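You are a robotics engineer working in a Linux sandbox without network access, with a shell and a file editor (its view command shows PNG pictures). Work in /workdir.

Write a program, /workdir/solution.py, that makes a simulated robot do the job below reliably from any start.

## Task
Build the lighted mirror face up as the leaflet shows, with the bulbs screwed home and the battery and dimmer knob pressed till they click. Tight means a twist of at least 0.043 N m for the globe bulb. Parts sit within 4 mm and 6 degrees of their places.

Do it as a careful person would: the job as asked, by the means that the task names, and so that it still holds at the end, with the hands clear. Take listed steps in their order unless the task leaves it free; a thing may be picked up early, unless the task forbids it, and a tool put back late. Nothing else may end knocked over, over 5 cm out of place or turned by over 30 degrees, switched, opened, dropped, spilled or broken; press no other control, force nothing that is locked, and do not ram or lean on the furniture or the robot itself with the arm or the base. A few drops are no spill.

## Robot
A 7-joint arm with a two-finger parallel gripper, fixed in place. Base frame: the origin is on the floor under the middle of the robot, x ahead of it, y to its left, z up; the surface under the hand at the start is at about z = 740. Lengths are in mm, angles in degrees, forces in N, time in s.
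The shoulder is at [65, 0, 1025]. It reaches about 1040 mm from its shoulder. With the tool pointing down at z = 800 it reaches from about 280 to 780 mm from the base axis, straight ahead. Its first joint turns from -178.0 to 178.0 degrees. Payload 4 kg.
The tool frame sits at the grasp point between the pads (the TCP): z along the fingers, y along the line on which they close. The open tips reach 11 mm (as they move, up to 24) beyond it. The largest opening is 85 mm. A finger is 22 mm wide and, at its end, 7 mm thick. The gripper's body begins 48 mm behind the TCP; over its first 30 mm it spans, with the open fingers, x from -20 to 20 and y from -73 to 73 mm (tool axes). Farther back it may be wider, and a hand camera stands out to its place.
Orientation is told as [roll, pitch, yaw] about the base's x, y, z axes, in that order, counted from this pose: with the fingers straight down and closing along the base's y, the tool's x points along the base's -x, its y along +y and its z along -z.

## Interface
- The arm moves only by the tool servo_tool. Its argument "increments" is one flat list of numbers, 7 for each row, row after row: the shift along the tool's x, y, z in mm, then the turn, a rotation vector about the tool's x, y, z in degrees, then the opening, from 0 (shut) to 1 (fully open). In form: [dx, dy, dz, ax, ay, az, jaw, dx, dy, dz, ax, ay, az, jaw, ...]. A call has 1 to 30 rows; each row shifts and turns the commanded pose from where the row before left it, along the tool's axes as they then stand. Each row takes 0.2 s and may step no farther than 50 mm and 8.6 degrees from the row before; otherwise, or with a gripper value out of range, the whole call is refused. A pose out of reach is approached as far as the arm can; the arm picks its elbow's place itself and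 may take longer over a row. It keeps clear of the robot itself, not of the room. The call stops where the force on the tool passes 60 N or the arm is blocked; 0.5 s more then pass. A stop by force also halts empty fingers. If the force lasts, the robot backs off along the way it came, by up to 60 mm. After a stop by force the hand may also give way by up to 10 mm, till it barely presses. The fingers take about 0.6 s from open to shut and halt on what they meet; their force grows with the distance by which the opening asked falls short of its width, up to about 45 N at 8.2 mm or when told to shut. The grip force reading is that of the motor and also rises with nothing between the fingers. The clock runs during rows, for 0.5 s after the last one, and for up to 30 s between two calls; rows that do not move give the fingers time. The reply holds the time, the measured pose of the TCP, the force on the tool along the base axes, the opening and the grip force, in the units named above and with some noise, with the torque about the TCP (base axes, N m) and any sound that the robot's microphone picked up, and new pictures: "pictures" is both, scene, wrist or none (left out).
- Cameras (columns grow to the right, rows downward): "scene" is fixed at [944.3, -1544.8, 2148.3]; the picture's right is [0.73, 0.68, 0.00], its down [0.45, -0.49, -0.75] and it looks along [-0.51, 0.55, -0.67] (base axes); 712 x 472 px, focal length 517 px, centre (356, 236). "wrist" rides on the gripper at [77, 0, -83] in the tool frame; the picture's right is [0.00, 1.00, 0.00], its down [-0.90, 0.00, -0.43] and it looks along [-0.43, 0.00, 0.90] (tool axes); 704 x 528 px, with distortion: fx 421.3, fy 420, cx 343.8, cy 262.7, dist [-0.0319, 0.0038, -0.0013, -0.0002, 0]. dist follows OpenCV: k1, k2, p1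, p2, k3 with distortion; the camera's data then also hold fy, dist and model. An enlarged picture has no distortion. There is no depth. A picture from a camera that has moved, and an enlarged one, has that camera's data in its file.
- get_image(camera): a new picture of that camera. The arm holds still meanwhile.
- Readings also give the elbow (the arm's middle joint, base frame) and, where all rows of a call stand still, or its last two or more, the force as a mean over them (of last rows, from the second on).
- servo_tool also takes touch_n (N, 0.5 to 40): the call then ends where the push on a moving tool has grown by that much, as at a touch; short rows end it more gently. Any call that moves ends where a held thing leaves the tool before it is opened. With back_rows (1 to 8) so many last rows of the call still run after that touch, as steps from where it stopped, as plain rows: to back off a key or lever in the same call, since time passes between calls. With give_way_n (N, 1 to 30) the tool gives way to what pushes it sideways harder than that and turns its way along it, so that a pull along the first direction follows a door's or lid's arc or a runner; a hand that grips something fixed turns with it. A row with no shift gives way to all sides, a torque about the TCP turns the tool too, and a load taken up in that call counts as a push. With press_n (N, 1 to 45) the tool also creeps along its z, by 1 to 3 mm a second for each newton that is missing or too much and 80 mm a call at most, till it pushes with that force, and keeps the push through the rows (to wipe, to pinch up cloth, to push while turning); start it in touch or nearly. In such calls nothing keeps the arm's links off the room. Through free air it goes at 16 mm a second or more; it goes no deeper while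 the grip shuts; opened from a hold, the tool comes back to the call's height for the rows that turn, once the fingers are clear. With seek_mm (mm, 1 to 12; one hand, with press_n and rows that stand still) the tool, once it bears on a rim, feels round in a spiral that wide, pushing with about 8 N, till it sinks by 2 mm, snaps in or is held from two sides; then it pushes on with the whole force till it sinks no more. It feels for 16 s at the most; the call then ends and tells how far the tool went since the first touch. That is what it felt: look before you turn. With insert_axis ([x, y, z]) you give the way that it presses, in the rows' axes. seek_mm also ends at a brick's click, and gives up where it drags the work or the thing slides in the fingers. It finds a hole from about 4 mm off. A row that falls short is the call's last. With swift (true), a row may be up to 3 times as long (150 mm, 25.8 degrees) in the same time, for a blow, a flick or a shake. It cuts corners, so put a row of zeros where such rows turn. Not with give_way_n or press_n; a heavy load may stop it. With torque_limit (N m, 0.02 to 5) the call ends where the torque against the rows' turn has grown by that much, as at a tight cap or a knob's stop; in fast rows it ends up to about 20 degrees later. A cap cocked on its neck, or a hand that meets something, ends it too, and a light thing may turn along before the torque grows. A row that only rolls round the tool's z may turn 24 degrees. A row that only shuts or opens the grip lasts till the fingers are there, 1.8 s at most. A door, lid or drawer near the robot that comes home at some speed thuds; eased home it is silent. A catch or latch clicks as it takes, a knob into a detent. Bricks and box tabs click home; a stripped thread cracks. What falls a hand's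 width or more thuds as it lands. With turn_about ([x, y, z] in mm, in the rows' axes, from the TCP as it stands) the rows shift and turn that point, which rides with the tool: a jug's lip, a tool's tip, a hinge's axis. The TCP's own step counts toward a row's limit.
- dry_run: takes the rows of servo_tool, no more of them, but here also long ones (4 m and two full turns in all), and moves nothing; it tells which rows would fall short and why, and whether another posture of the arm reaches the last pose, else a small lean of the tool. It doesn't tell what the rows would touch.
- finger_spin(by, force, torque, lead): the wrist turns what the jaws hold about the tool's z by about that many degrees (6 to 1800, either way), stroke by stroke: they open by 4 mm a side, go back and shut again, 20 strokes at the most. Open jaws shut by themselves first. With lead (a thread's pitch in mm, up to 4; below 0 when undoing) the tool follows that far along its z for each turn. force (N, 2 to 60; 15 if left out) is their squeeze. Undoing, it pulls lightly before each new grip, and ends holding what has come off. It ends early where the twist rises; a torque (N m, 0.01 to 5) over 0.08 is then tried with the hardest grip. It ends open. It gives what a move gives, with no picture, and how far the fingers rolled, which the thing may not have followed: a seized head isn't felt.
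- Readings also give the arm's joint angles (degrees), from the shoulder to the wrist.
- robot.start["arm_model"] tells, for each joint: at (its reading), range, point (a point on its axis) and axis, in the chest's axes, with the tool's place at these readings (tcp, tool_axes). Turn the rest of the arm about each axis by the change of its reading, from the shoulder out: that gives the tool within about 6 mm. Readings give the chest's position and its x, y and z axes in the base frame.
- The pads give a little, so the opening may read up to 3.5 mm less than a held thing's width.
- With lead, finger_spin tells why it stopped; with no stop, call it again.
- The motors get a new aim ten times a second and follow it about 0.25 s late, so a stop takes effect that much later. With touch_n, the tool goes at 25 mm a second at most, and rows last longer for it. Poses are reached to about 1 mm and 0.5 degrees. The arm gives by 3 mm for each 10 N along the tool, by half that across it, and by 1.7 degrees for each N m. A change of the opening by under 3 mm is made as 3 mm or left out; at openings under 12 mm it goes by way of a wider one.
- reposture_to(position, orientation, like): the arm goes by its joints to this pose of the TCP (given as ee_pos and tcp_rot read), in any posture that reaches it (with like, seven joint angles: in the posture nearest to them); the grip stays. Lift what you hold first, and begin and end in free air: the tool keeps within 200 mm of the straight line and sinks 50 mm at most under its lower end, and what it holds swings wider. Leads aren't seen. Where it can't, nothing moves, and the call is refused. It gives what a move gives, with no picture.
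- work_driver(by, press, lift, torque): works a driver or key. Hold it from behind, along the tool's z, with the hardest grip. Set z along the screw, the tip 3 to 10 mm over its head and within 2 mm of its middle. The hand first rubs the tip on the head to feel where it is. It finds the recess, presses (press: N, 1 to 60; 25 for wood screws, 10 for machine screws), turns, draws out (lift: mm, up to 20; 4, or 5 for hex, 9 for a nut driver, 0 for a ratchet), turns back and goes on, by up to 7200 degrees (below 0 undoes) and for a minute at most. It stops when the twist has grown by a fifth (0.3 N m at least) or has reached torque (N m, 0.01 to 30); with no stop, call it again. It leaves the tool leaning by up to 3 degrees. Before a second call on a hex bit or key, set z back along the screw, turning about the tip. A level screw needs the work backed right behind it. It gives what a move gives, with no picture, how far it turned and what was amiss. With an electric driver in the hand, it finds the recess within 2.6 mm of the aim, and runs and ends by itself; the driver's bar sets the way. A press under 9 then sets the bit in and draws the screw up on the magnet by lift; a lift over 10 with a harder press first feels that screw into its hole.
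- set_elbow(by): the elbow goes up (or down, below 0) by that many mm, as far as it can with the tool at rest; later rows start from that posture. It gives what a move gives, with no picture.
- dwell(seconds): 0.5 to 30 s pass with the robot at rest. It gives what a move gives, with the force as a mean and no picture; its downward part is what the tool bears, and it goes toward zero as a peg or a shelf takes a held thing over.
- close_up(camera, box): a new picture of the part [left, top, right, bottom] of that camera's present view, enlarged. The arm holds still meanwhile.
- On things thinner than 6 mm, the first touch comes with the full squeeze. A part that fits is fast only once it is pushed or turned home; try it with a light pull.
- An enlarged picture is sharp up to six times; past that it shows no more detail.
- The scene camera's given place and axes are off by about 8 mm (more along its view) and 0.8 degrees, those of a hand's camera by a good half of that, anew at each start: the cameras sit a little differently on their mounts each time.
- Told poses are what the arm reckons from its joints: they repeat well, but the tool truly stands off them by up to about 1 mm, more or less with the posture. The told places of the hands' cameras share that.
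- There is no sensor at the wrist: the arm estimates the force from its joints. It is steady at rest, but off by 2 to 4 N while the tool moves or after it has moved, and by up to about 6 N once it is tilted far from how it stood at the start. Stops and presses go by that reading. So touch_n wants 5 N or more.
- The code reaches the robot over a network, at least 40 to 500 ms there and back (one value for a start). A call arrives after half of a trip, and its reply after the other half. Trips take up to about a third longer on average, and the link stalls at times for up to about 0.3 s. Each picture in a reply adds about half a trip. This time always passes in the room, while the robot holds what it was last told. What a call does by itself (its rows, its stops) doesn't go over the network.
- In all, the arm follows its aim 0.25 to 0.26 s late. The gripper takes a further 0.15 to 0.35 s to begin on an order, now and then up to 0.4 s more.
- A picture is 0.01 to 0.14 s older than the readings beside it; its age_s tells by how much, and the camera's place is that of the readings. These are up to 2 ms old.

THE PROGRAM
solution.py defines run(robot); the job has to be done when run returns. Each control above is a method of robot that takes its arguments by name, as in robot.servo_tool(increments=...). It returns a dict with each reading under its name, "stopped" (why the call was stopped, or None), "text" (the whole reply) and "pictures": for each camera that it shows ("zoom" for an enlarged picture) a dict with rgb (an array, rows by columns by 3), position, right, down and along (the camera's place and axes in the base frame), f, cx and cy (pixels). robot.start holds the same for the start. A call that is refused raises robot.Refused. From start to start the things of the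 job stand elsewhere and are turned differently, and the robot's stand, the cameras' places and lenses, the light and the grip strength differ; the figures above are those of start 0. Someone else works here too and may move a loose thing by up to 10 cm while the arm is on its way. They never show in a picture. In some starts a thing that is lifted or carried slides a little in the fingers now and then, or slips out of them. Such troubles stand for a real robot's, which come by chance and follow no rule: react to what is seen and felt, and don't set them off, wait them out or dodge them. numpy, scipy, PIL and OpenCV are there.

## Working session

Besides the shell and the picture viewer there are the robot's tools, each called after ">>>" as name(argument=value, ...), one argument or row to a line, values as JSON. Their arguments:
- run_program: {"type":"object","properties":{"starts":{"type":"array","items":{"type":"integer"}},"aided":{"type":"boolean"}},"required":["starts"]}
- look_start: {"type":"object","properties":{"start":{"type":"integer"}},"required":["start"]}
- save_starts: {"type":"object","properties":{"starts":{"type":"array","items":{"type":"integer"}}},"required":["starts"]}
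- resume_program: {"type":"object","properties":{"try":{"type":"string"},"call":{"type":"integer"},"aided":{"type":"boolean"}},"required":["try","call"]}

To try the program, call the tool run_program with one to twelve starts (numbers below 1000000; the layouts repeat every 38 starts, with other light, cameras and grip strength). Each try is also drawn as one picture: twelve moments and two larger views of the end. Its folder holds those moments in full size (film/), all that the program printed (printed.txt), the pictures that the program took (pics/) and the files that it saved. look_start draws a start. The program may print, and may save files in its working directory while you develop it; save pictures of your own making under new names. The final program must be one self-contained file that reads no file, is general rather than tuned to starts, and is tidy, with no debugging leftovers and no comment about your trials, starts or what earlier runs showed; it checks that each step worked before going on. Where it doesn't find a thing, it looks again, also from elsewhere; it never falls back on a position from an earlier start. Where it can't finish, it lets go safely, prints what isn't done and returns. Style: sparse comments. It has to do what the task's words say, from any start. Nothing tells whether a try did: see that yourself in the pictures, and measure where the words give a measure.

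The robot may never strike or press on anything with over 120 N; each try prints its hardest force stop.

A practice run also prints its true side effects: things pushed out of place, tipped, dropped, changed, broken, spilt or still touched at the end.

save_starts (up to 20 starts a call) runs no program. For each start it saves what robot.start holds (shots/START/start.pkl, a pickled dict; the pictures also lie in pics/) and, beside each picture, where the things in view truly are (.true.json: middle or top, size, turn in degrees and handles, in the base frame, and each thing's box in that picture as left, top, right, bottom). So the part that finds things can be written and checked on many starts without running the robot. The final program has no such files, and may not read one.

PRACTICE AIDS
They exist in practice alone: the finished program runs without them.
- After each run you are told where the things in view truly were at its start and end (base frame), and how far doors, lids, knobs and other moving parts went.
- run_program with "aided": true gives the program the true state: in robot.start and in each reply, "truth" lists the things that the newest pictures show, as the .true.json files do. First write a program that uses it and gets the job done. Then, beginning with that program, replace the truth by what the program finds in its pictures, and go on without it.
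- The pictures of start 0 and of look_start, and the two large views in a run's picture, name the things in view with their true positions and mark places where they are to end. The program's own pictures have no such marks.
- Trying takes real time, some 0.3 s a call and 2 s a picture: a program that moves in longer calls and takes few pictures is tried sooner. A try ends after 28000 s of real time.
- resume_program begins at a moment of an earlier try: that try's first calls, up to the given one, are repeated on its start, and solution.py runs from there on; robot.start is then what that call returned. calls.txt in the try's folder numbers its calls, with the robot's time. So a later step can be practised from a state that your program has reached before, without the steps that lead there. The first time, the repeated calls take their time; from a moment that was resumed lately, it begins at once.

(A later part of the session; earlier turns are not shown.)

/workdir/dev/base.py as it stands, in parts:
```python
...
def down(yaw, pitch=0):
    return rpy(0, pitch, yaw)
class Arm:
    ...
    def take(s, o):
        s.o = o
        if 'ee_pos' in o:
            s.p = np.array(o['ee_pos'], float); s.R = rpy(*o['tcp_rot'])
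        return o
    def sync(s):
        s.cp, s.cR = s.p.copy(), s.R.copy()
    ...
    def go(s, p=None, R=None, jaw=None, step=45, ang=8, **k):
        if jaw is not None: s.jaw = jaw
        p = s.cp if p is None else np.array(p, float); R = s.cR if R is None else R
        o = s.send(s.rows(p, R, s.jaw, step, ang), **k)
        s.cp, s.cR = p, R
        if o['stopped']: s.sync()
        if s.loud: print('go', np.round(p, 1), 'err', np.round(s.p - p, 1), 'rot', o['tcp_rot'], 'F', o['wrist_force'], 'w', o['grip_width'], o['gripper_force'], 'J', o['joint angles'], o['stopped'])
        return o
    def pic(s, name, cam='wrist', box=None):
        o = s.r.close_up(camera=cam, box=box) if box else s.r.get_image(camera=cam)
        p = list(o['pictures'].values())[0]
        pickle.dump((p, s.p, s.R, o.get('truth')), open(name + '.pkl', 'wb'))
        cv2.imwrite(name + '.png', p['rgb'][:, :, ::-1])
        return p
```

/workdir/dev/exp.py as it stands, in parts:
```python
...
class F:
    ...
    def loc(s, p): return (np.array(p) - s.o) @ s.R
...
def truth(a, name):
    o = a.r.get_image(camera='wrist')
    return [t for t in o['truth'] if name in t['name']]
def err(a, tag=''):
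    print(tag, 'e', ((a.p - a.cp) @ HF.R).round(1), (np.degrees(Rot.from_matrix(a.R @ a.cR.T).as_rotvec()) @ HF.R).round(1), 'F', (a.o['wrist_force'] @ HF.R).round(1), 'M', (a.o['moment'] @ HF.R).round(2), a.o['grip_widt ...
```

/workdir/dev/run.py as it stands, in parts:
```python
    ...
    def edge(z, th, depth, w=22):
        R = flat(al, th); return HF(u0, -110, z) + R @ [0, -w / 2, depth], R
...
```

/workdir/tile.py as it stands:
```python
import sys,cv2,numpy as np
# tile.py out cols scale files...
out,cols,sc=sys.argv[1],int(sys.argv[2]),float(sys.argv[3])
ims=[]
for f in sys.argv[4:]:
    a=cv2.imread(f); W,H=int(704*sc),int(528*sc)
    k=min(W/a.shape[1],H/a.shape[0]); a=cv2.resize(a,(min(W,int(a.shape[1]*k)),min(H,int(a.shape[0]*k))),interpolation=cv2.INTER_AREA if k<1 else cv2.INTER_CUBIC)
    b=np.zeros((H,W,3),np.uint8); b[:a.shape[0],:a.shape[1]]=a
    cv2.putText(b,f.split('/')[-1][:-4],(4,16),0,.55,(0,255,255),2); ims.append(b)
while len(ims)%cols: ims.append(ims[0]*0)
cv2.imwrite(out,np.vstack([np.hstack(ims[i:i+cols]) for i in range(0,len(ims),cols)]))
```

>>> resume_program(
  try="runs/012_start0",
  call=28,
  aided=true,
)

```text
start 0: the program ran to its end; ended at 86 s after 55 calls; force stops 0; side effects: none; picture: runs/013_start0/film.png
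truly, at the start (base frame, mm): mirror housing middle [330.0, 542.0, 777.0], turned -45.0 degrees; mirror pane middle [103.0, 733.0, 771.0], turned -45.0 degrees; trim ring middle [492.0, 151.0, 753.0], turned -11.0 degrees; trim ring middle [428.0, 340.0, 753.0], turned 18.0 degrees; trim ring middle [505.0, 232.0, 753.0], turned 43.0 degrees; trim ring middle [327.0, 339.0, 753.0], turned -105.0 degrees; trim ring middle [429.0, 226.0, 753.0], turned -78.0 degrees; trim ring middle [569.0, 250.0, 753.0], turned -136.0 degrees; battery pack middle [217.0, 386.0, 754.0], turned 179.0 degrees; globe bulb middle [460.0, 411.0, 775.0], turned -45.0 degrees; globe bulb middle [510.0, 361.0, 775.0], turned -45.0 degrees; globe bulb middle [559.0, 312.0, 775.0], turned -45.0 degrees; globe bulb middle [592.0, 484.0, 756.0], turned 76.0 degrees; globe bulb middle [559.0, 411.0, 775.0], turned -45.0 degrees; globe bulb middle [655.0, 348.0, 762.0], turned 24.0 degrees; black dimmer knob middle [76.0, 518.0, 751.0], turned -99.0 degrees
truly, at the end (base frame, mm): mirror housing middle [329.0, 541.0, 777.0], turned -45.0 degrees; mirror pane middle [329.0, 542.0, 787.0], turned -45.0 degrees; trim ring middle [492.0, 151.0, 753.0], turned -11.0 degrees; trim ring middle [428.0, 340.0, 753.0], turned 18.0 degrees; trim ring middle [505.0, 232.0, 753.0], turned 43.0 degrees; trim ring middle [327.0, 339.0, 753.0], turned -105.0 degrees; trim ring middle [429.0, 226.0, 753.0], turned -78.0 degrees; trim ring middle [568.0, 250.0, 753.0], turned -136.0 degrees; battery pack middle [217.0, 386.0, 754.0], turned 179.0 degrees; globe bulb middle [460.0, 411.0, 775.0], turned -45.0 degrees; globe bulb middle [510.0, 361.0, 775.0], turned -45.0 degrees; globe bulb middle [559.0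, 312.0, 775.0], turned -45.0 degrees; globe bulb middle [592.0, 484.0, 756.0], turned 76.0 degrees; globe bulb middle [559.0, 411.0, 775.0], turned -45.0 degrees; globe bulb middle [655.0, 348.0, 762.0], turned 24.0 degrees; black dimmer knob middle [76.0, 518.0, 751.0], turned -99.0 degrees
0 0 dM [-0.23  0.06  0.22] dF [1.6 0.8 0.8] [-0.  -0.2 -0.2] 2.8 [-0.18  0.36  0.49]
2 0 dM [ 0.27 -0.07  0.07] dF [-1.6  1.1 -1.5] [-0.2 -0.1 -0.1] 2.8 [0.22 0.28 0.6 ]
3 0 dM [-0.15  0.13  0.04] dF [-2.9  0.6  2.4] [0.  0.1 0.1] 2.8 [-0.06  0.4   0.36]
5 0 dM [0.5  0.17 0.03] dF [-0.  -1.8  7.8] [ 1.5  0.1 -0.2] 3.2 [0.85 0.28 0.41]
-2 0 dM [-0.11 -0.05 -0.04] dF [ 0.8 -1.7  2.5] [-0.1 -0.  -0.3] 2.8 [-0.08  0.3   0.42]
-3 0 dM [ 0.57  0.21 -0.39] dF [ 0.2 -0.2  3.3] [ 1.1  0.4 -0.5] 3.2 [0.57 0.46 0.1 ]
0 2 dM [ 0.01  0.05 -0.29] dF [-1.8  1.3 -1. ] [0.1 0.2 0.2] 3.2 [-0.04  0.27  0.15]
0 3 dM [0.67 0.09 0.06] dF [0.9 0.1 4.4] [1.3 0.1 0. ] 3.2 [0.8  0.35 0.62]
0 5 dM [0.62 0.15 0.26] dF [ 1.6 -0.6  6.6] [1.4 0.1 0. ] 3.2 [0.83 0.29 0.6 ]
0 -2 dM [ 0.09 -0.08 -0.36] dF [-3.4  0.4  0.8] [0.2 0.1 0.1] 2.8 [0.28 0.28 0.17]
0 -3 dM [-0.02  0.01  0.01] dF [-2.6 -4.7  3.7] [0.2 0.1 0.1] 2.8 [0.19 0.33 0.33]
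0 0 dM [-0.05  0.19 -0.09] dF [-1.   2.   0.4] [-0.2  0.   0.2] 2.8 [-0.08  0.46  0.32]
   TRUE mirror housing [ -0.   -1.3 777. ] -45.0 0 [746.0, 808.0]
   TRUE mirror pane [0.00e+00 1.00e-01 8.19e+02] -45.0 9 [801.0, 837.0]
 e [ 0.  -0.7 -3.5] [0.  0.1 0.1] F [ 0.5 -7.1 -1.3] M [0.11 0.16 0.06] 2.8 
 e [ 0.2  0.3 -3.4] [ 0.1 -0.1  0.1] F [ 1.1 -1.2 -0.9] M [0.21 0.38 0.34] 22.0 
   TRUE mirror pane [-7.00e-01 -6.00e-01  7.96e+02] -45.0 5 [785.0, 807.0]
 e [ 0.6  0.2 -4.2] [-0.1  0.2  0.1] F [ 1.3 -0.4 -1.4] M [0.18 0.33 0.37] 22.0 
   TRUE mirror pane [-7.00e-01 -6.00e-01  7.92e+02] -45.0 3 [785.0, 799.0]
 e [ 0.2 -0.1 -3.3] [-0.1  0.2  0.1] F [ 1.5  0.9 -1.4] M [0.12 0.46 0.37] 22.0 
   TRUE mirror pane [-7.00e-01 -6.00e-01  7.87e+02] -45.0 0 [786.0, 789.0]
 e [ 0.6 -0.2 -3.1] [-0.1  0.2  0.1] F [ 1.8 -0.2 -1.3] M [0.19 0.42 0.31] 22.0 
   TRUE mirror housing [ -0.   -1.3 777. ] -45.0 0 [746.0, 808.0]
   TRUE mirror pane [-7.00e-01 -6.00e-01  7.87e+02] -45.0 0 [786.0, 789.0]
```

```bash
cd /workdir
cd runs/013_start0; tail -3 calls.txt; python3 ../../tile.py /tmp/a.png 3 0.7 w0.png w5.png s1.png s2.png s3.png w9.png
```

```text
81 82.6 s servo_tool
82 86.1 s servo_tool
83 86.2 s get_image
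```

View /tmp/a.png

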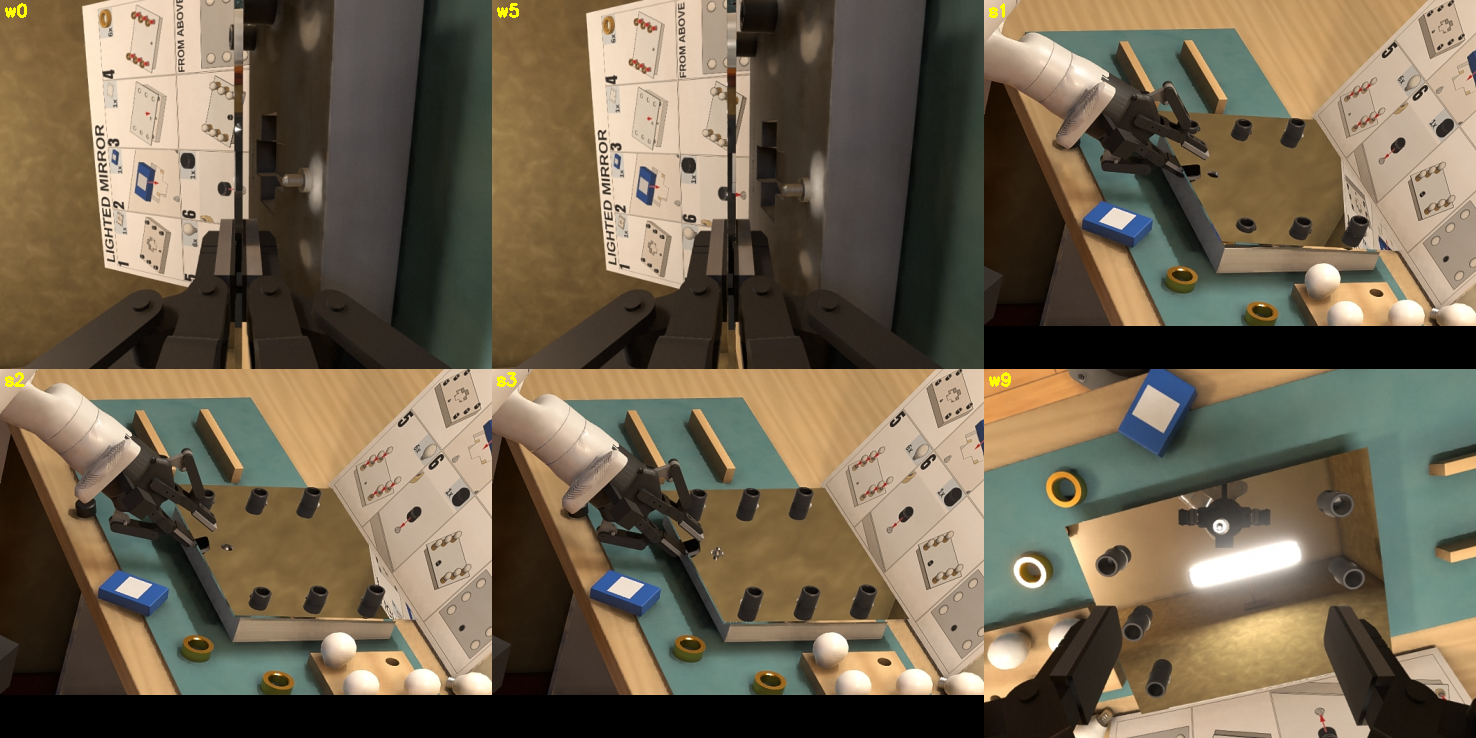

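```bash
cd /workdir; cat > dev/run.py <<'E'
def tr(a, name, near):
    t = min(truth(a, name), key=lambda t: np.linalg.norm(np.array(t['centre']) - near))
    print('   TRUE', HF.loc(t['centre']).round(1), {k: v for k, v in t.items() if k not in ('centre', 'size', 'box')})
def run(robot):
    global HF
    HF = F((329.3, 541.2), -44.92)
    a = Arm(robot)
    D = down(-135)
    a.go(HF(200, -100, 930), down(-50), jaw=50 / 85)
    g = np.array([427.7, 340.0, 772])
    a.go(g + 60 * Z, D); err(a); a.pic('r0')
    a.go(g, D, step=20); err(a)
    a.go(jaw=28 / 85); err(a); print(a.o['gripper_force'])
    a.go(g + 90 * Z); err(a); a.pic('r1')
    s = HF(105, -68, 815)
    a.go(s + 40 * Z); err(a); a.pic('r2')
    a.go(s, step=6, touch_n=8); err(a, 'ring down')
    a.go(jaw=50 / 85); a.go(s + 60 * Z); tr(a, 'ring', s); a.pic('r3')
    g = np.array([460.3, 410.8, 783 + 9])
    a.go(g + 70 * Z, jaw=54 / 85); a.pic('b0')
    a.go(g, step=20); err(a)
    a.go(jaw=33 / 85); err(a); print(a.o['gripper_force'])
    a.go(g + 90 * Z); err(a); a.pic('b1')
    s = HF(105, -68, 808 + 35 + 9)
    a.go(s + 10 * Z); err(a); a.pic('b2')
    a.go(s - 14 * Z, step=2, touch_n=6); err(a, 'bulb down'); print(HF.loc(a.p)); tr(a, 'bulb', s); a.pic('b3')
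    for i in range(4):
        a.take(robot.finger_spin(by=360, force=15, torque=0.06, lead=2.8)); a.sync(); err(a, 'spin'); print(HF.loc(a.p), a.o['tcp_rot'], a.o['clock']); tr(a, 'bulb', s)
    a.jaw = 54 / 85
    a.go(s + 60 * Z); a.pic('b4')
E
cat dev/base.py dev/kin.py dev/exp.py dev/run.py > solution.py
```

```text
(no output)
```

>>> resume_program(
  try="runs/013_start0",
  call=83,
  aided=true,
)

```text
start 0: the program ran to its end; ended at 223 s after 35 calls; force stops 0; side effects: none; picture: runs/014_start0/film.png
truly, at the start (base frame, mm): mirror housing middle [330.0, 542.0, 777.0], turned -45.0 degrees; mirror pane middle [103.0, 733.0, 771.0], turned -45.0 degrees; trim ring middle [492.0, 151.0, 753.0], turned -11.0 degrees; trim ring middle [428.0, 340.0, 753.0], turned 18.0 degrees; trim ring middle [505.0, 232.0, 753.0], turned 43.0 degrees; trim ring middle [327.0, 339.0, 753.0], turned -105.0 degrees; trim ring middle [429.0, 226.0, 753.0], turned -78.0 degrees; trim ring middle [569.0, 250.0, 753.0], turned -136.0 degrees; battery pack middle [217.0, 386.0, 754.0], turned 179.0 degrees; globe bulb middle [460.0, 411.0, 775.0], turned -45.0 degrees; globe bulb middle [510.0, 361.0, 775.0], turned -45.0 degrees; globe bulb middle [559.0, 312.0, 775.0], turned -45.0 degrees; globe bulb middle [592.0, 484.0, 756.0], turned 76.0 degrees; globe bulb middle [559.0, 411.0, 775.0], turned -45.0 degrees; globe bulb middle [655.0, 348.0, 762.0], turned 24.0 degrees; black dimmer knob middle [76.0, 518.0, 751.0], turned -99.0 degrees
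truly, at the end (base frame, mm): mirror housing middle [329.0, 541.0, 777.0], turned -45.0 degrees; mirror pane middle [329.0, 542.0, 787.0], turned -45.0 degrees; trim ring middle [492.0, 151.0, 753.0], turned -10.0 degrees; trim ring middle [356.0, 418.0, 796.0], turned 18.0 degrees; trim ring middle [505.0, 232.0, 753.0], turned 43.0 degrees; trim ring middle [327.0, 339.0, 753.0], turned -105.0 degrees; trim ring middle [429.0, 226.0, 753.0], turned -78.0 degrees; trim ring middle [569.0, 250.0, 753.0], turned -136.0 degrees; battery pack middle [216.0, 386.0, 754.0], turned 179.0 degrees; globe bulb middle [355.0, 419.0, 821.0], turned -41.0 degrees; globe bulb middle [510.0, 361.0, 775.0], turned -45.0 degrees; globe bulb middle [559.0, 312.0, 775.0], turned -45.0 degrees; globe bulb middle [592.0, 484.0, 756.0], turned 76.0 degrees; globe bulb middle [559.0, 411.0, 775.0], turned -45.0 degrees; globe bulb middle [655.0, 348.0, 762.0], turned 23.0 degrees; black dimmer knob middle [76.0, 518.0, 751.0], turned -98.0 degrees
 [-1.5 -1.8  1.2] M [0.1  0.3  0.04] 34.8 
   TRUE [105.2 -67.7 796. ] {'name': 'trim ring', 'yaw': 18.0, 'tilt': 0, 'foot_top_z': [789.0, 803.0]}
 e [ 0.4 -0.5 -0.3] [ 0.1 -0.  -0. ] F [ 0.6 -1.2  1.1] M [0.09 0.11 0.13] 54.0 
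 e [ 0.4 -0.4  0.2] [ 0.2 -0.   0. ] F [ 0.8 -1.2  1.2] M [0.07 0.13 0.1 ] 37.5  mean force: [-0.32, -1.46, 1.25]
18.0
 e [-0.1 -1.6  0.2] [ 0.1 -0.  -0. ] F [ 1.8 -1.2 -0.8] M [0.07 0.42 0.17] 37.5 
 e [ 0.8 -1.   0.1] [ 0.3 -0.1 -0. ] F [ 0.8  0.1 -0.6] M [-0.07  0.25  0.04] 37.5 
bulb down e [0. 0. 0.] [0. 0. 0.] F [ 1.2 -1.1  1.7] M [0.13 0.23 0.18] 37.5 stopped in row 11: the force on the tool changed by as much as was asked; the commanded pose now lies on the row's line, as far along as the tool got stopped in row 11: the force on the tool changed by as much as was asked; the commanded pose now lies on the row's line, as far along as the tool got
[104.91017699 -68.24093174 846.5       ]
   TRUE [104.5 -68.4 829. ] {'name': 'globe bulb', 'yaw': -45.0, 'tilt': 0, 'foot_top_z': [803.0, 856.0]}
spin e [0. 0. 0.] [0. 0. 0.] F [ 2.8  0.6 -1.3] M [-0.15  0.49  0.07] 54.0  mean force: [2.13, -1.72, -1.21] fingers rolled: 360.0 strokes: 3
[104.91017699 -68.24093174 844.4       ] [0.1, -0.1, 45.0] 135.9
   TRUE [104.5 -68.4 827. ] {'name': 'globe bulb', 'yaw': -45.0, 'tilt': 0, 'foot_top_z': [800.0, 853.0]}
spin e [0. 0. 0.] [0. 0. 0.] F [ 1.7 -1.7 -1.7] M [0.2  0.35 0.03] 54.0  mean force: [0.29, -2.52, -1.24] fingers rolled: 360.0 strokes: 3
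[104.98177617 -67.60463499 842.9       ] [0.4, 0.1, 44.5] 168.9
   TRUE [104.5 -68.4 824. ] {'name': 'globe bulb', 'yaw': -46.0, 'tilt': 0, 'foot_top_z': [797.0, 851.0]}
spin e [0. 0. 0.] [0. 0. 0.] F [0.  0.3 1.1] M [-0.14 -0.04  0.12] 54.0 the twist at the wrist rose to the torque asked for mean force: [0.2, 0.27, 1.12] fingers rolled: 323.0 strokes: 4 stopped: the twist at the wrist rose to the torque asked for
[105.19341435 -67.95848423 842.        ] [0.2, -0.4, 113.0] 210.0
   TRUE [104.5 -68.4 821. ] {'name': 'globe bulb', 'yaw': -38.0, 'tilt': 0, 'foot_top_z': [794.0, 848.0]}
spin e [0. 0. 0.] [0. 0. 0.] F [ 1.8 -2.3 -1. ] M [0.33 0.4  0.08] 54.0 the twist at the wrist rose to the torque asked for mean force: [-0.21, -2.93, -0.99] fingers rolled: 2.0 strokes: 2 stopped: the twist at the wrist rose to the torque asked for
[104.91037445 -68.09951052 842.7       ] [0.2, -0.4, 110.9] 222.0
   TRUE [104.5 -68.4 821. ] {'name': 'globe bulb', 'yaw': -41.0, 'tilt': 0, 'foot_top_z': [794.0, 848.0]}
```

```bash
cd /workdir
cd runs/014_start0; head -8 printed.txt | cut -c1-200; tail -2 calls.txt; python3 ../../tile.py /tmp/a.png 3 0.7 r0.png r1.png r2.png r3.png b0.png b1.png b2.png b3.png b4.png
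```

```text
 e [ 1.4  0.1 -0.2] [-0.1  0.2 -0.2] F [ 1.2 -0.2  0.3] M [-0.06  0.23  0.09] 50.5 
 e [ 0.8 -0.7 -0.7] [-0.1  0.2  0.1] F [ 0.8 -0.8  1. ] M [0.05 0.26 0.14] 50.5 
 e [ 0.8 -0.3 -0.3] [-0.1  0.2  0.1] F [-0.1  1.3  1.1] M [-0.24  0.03  0.13] 34.8  mean force: [0.53, 0.71, 0.92]
26.8
 e [ 0.2 -0.1 -1. ] [-0.1  0.2  0.1] F [ 0.6 -0.8 -0.2] M [0.04 0.07 0.13] 34.8 
 e [ 1.2 -0.1  0.4] [ 0.3  0.2 -0.1] F [ 1.2 -0.9 -2.4] M [ 0.13  0.26 -0.06] 34.8 
ring down e [ 0.7 -0.7 -0.1] [0.2 0.3 0. ] F [-1.5 -1.8  1.2] M [0.1  0.3  0.04] 34.8 
   TRUE [105.2 -67.7 796. ] {'name': 'trim ring', 'yaw': 18.0, 'tilt': 0, 'foot_top_z': [789.0, 803.0]}
117 223.1 s servo_tool
118 223.1 s get_image
```

View /tmp/a.png

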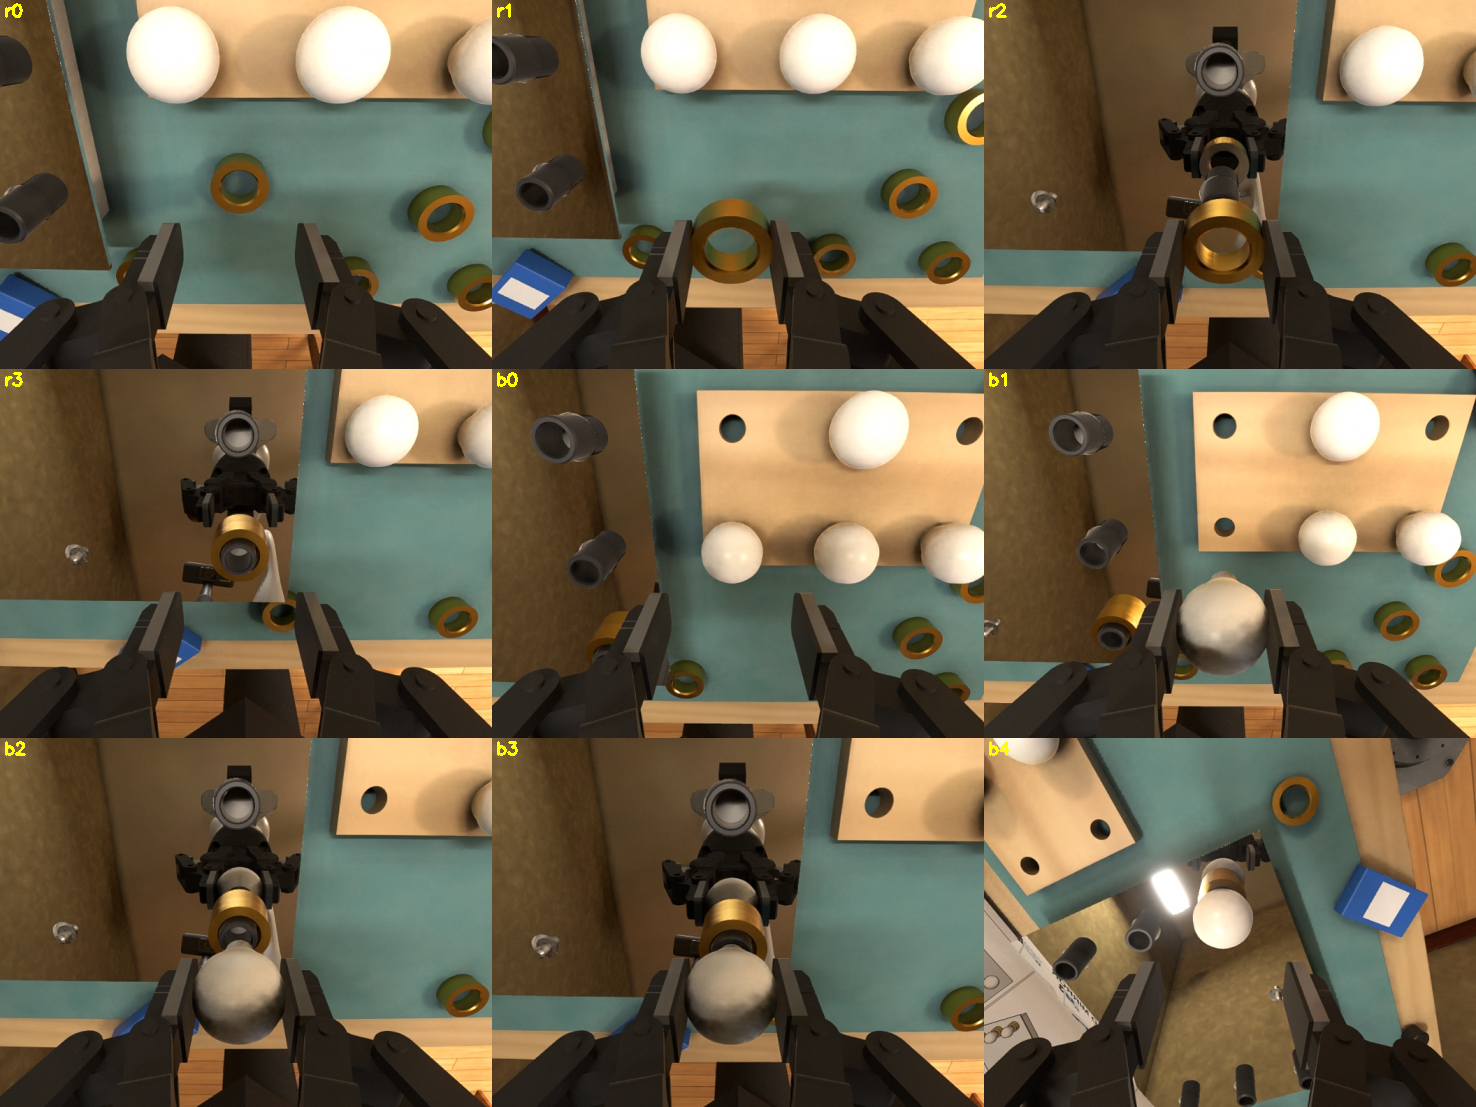

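```bash
cd /workdir; ls; ls dev runs; cat dev/base.py dev/kin.py
```

```text
dev
pics
runs
sheet.py
shots
solution.py
start0
summ.py
tile.py
dev:
base.py
cal0.npy
exp.py
geo.py
k1.py
k2.py
kin.py
m1.py
m2.py
run.py

runs:
002_start1
004_start0
005_start0
006_start0
007_start0
008_start0
009_start0
010_start0
011_start0
012_start0
013_start0
014_start0
import numpy as np, cv2, pickle
from scipy.spatial.transform import Rotation as Rot
R0 = np.diag([-1.0, 1.0, -1.0])
def rpy(r, p, y):
    return Rot.from_euler('xyz', [r, p, y], degrees=True).as_matrix() @ R0
def down(yaw, pitch=0):
    return rpy(0, pitch, yaw)
class Arm:
    def __init__(s, robot):
        s.r = robot; s.take(robot.start); s.sync(); s.jaw = 1.0; s.loud = False
    def take(s, o):
        s.o = o
        if 'ee_pos' in o:
            s.p = np.array(o['ee_pos'], float); s.R = rpy(*o['tcp_rot'])
        return o
    def sync(s):
        s.cp, s.cR = s.p.copy(), s.R.copy()
    def rows(s, p, R, jaw, step=45, ang=8, p0=None, Ra=None):
        p0 = s.cp if p0 is None else p0; Ra = s.cR if Ra is None else Ra
        d = np.array(p) - p0; rv = Rot.from_matrix(Ra.T @ R).as_rotvec()
        n = int(max(1, np.ceil(np.linalg.norm(d) / step), np.ceil(np.degrees(np.linalg.norm(rv)) / ang)))
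        out = []
        for i in range(n):
            Ri = Ra @ Rot.from_rotvec(rv * i / n).as_matrix()
            out.append([*(Ri.T @ d / n), *np.degrees(rv / n), jaw])
        return out
    def send(s, rows, **k):
        for i in range(0, len(rows), 30):
            o = s.take(s.r.servo_tool(increments=[float(x) for r in rows[i:i+30] for x in r], **k))
            if o['stopped']: break
        return o
    def go(s, p=None, R=None, jaw=None, step=45, ang=8, **k):
        if jaw is not None: s.jaw = jaw
        p = s.cp if p is None else np.array(p, float); R = s.cR if R is None else R
        o = s.send(s.rows(p, R, s.jaw, step, ang), **k)
        s.cp, s.cR = p, R
        if o['stopped']: s.sync()
        if s.loud: print('go', np.round(p, 1), 'err', np.round(s.p - p, 1), 'rot', o['tcp_rot'], 'F', o['wrist_force'], 'w', o['grip_width'], o['gripper_force'], 'J', o['joint angles'], o['stopped'])
        return o
    def pic(s, name, cam='wrist', box=None):
        o = s.r.close_up(camera=cam, box=box) if box else s.r.get_image(camera=cam)
        p = list(o['pictures'].values())[0]
        pickle.dump((p, s.p, s.R, o.get('truth')), open(name + '.pkl', 'wb'))
        cv2.imwrite(name + '.png', p['rgb'][:, :, ::-1])
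        return p
import numpy as np, pickle
from scipy.spatial.transform import Rotation as Rot
class Kin:
    def __init__(s, st):
        m = st['arm_model']; C = np.array(st['chest axes']).T; o = np.array(st['chest position'])
        s.q0 = np.array(m['at']); s.lim = np.array(m['range'])
        s.pt = np.array(m['point']) @ C.T + o; s.ax = np.array(m['axis']) @ C.T; s.ax /= np.linalg.norm(s.ax, axis=1)[:, None]
        s.tcp = C @ m['tcp'] + o; s.R = C @ np.array(m['tool_axes']).T
        s.K = np.array([np.cross(np.eye(3), a) for a in s.ax]); s.K2 = s.K @ s.K
    def fk(s, q):
        R = np.eye(3); t = np.zeros(3); P = []; A = []
        for i, d in enumerate(np.radians(q - s.q0)):
            P.append(R @ s.pt[i] + t); A.append(R @ s.ax[i])
            Ri = np.eye(3) + np.sin(d) * s.K[i] + (1 - np.cos(d)) * s.K2[i]
            t = t + R @ (s.pt[i] - Ri @ s.pt[i]); R = R @ Ri
        return R @ s.tcp + t, R @ s.R, np.array(P), np.array(A)
    def ik(s, p, R, q, n=60):
        q = np.array(q, float)
        for _ in range(n):
            p1, R1, P, A = s.fk(q)
            e = np.r_[(p - p1) / 300, Rot.from_matrix(R @ R1.T).as_rotvec()]
            if np.abs(e).max() < 2e-3: return q
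            J = np.r_[np.cross(A, p1 - P).T / 300, A.T]
            d = np.degrees(J.T @ np.linalg.solve(J @ J.T + 1e-3 * np.eye(6), e))
            q = np.clip(q + d * min(1, 25 / np.abs(d).max()), s.lim[:, 0], s.lim[:, 1])
    def margin(s, q):
        return np.minimum(q - s.lim[:, 0], s.lim[:, 1] - q).min()
    def follow(s, path, q):
        out = []
        for p, R in path:
            q = s.ik(p, R, q, 25)
            if q is None: return None
            out.append(q)
        return out
```

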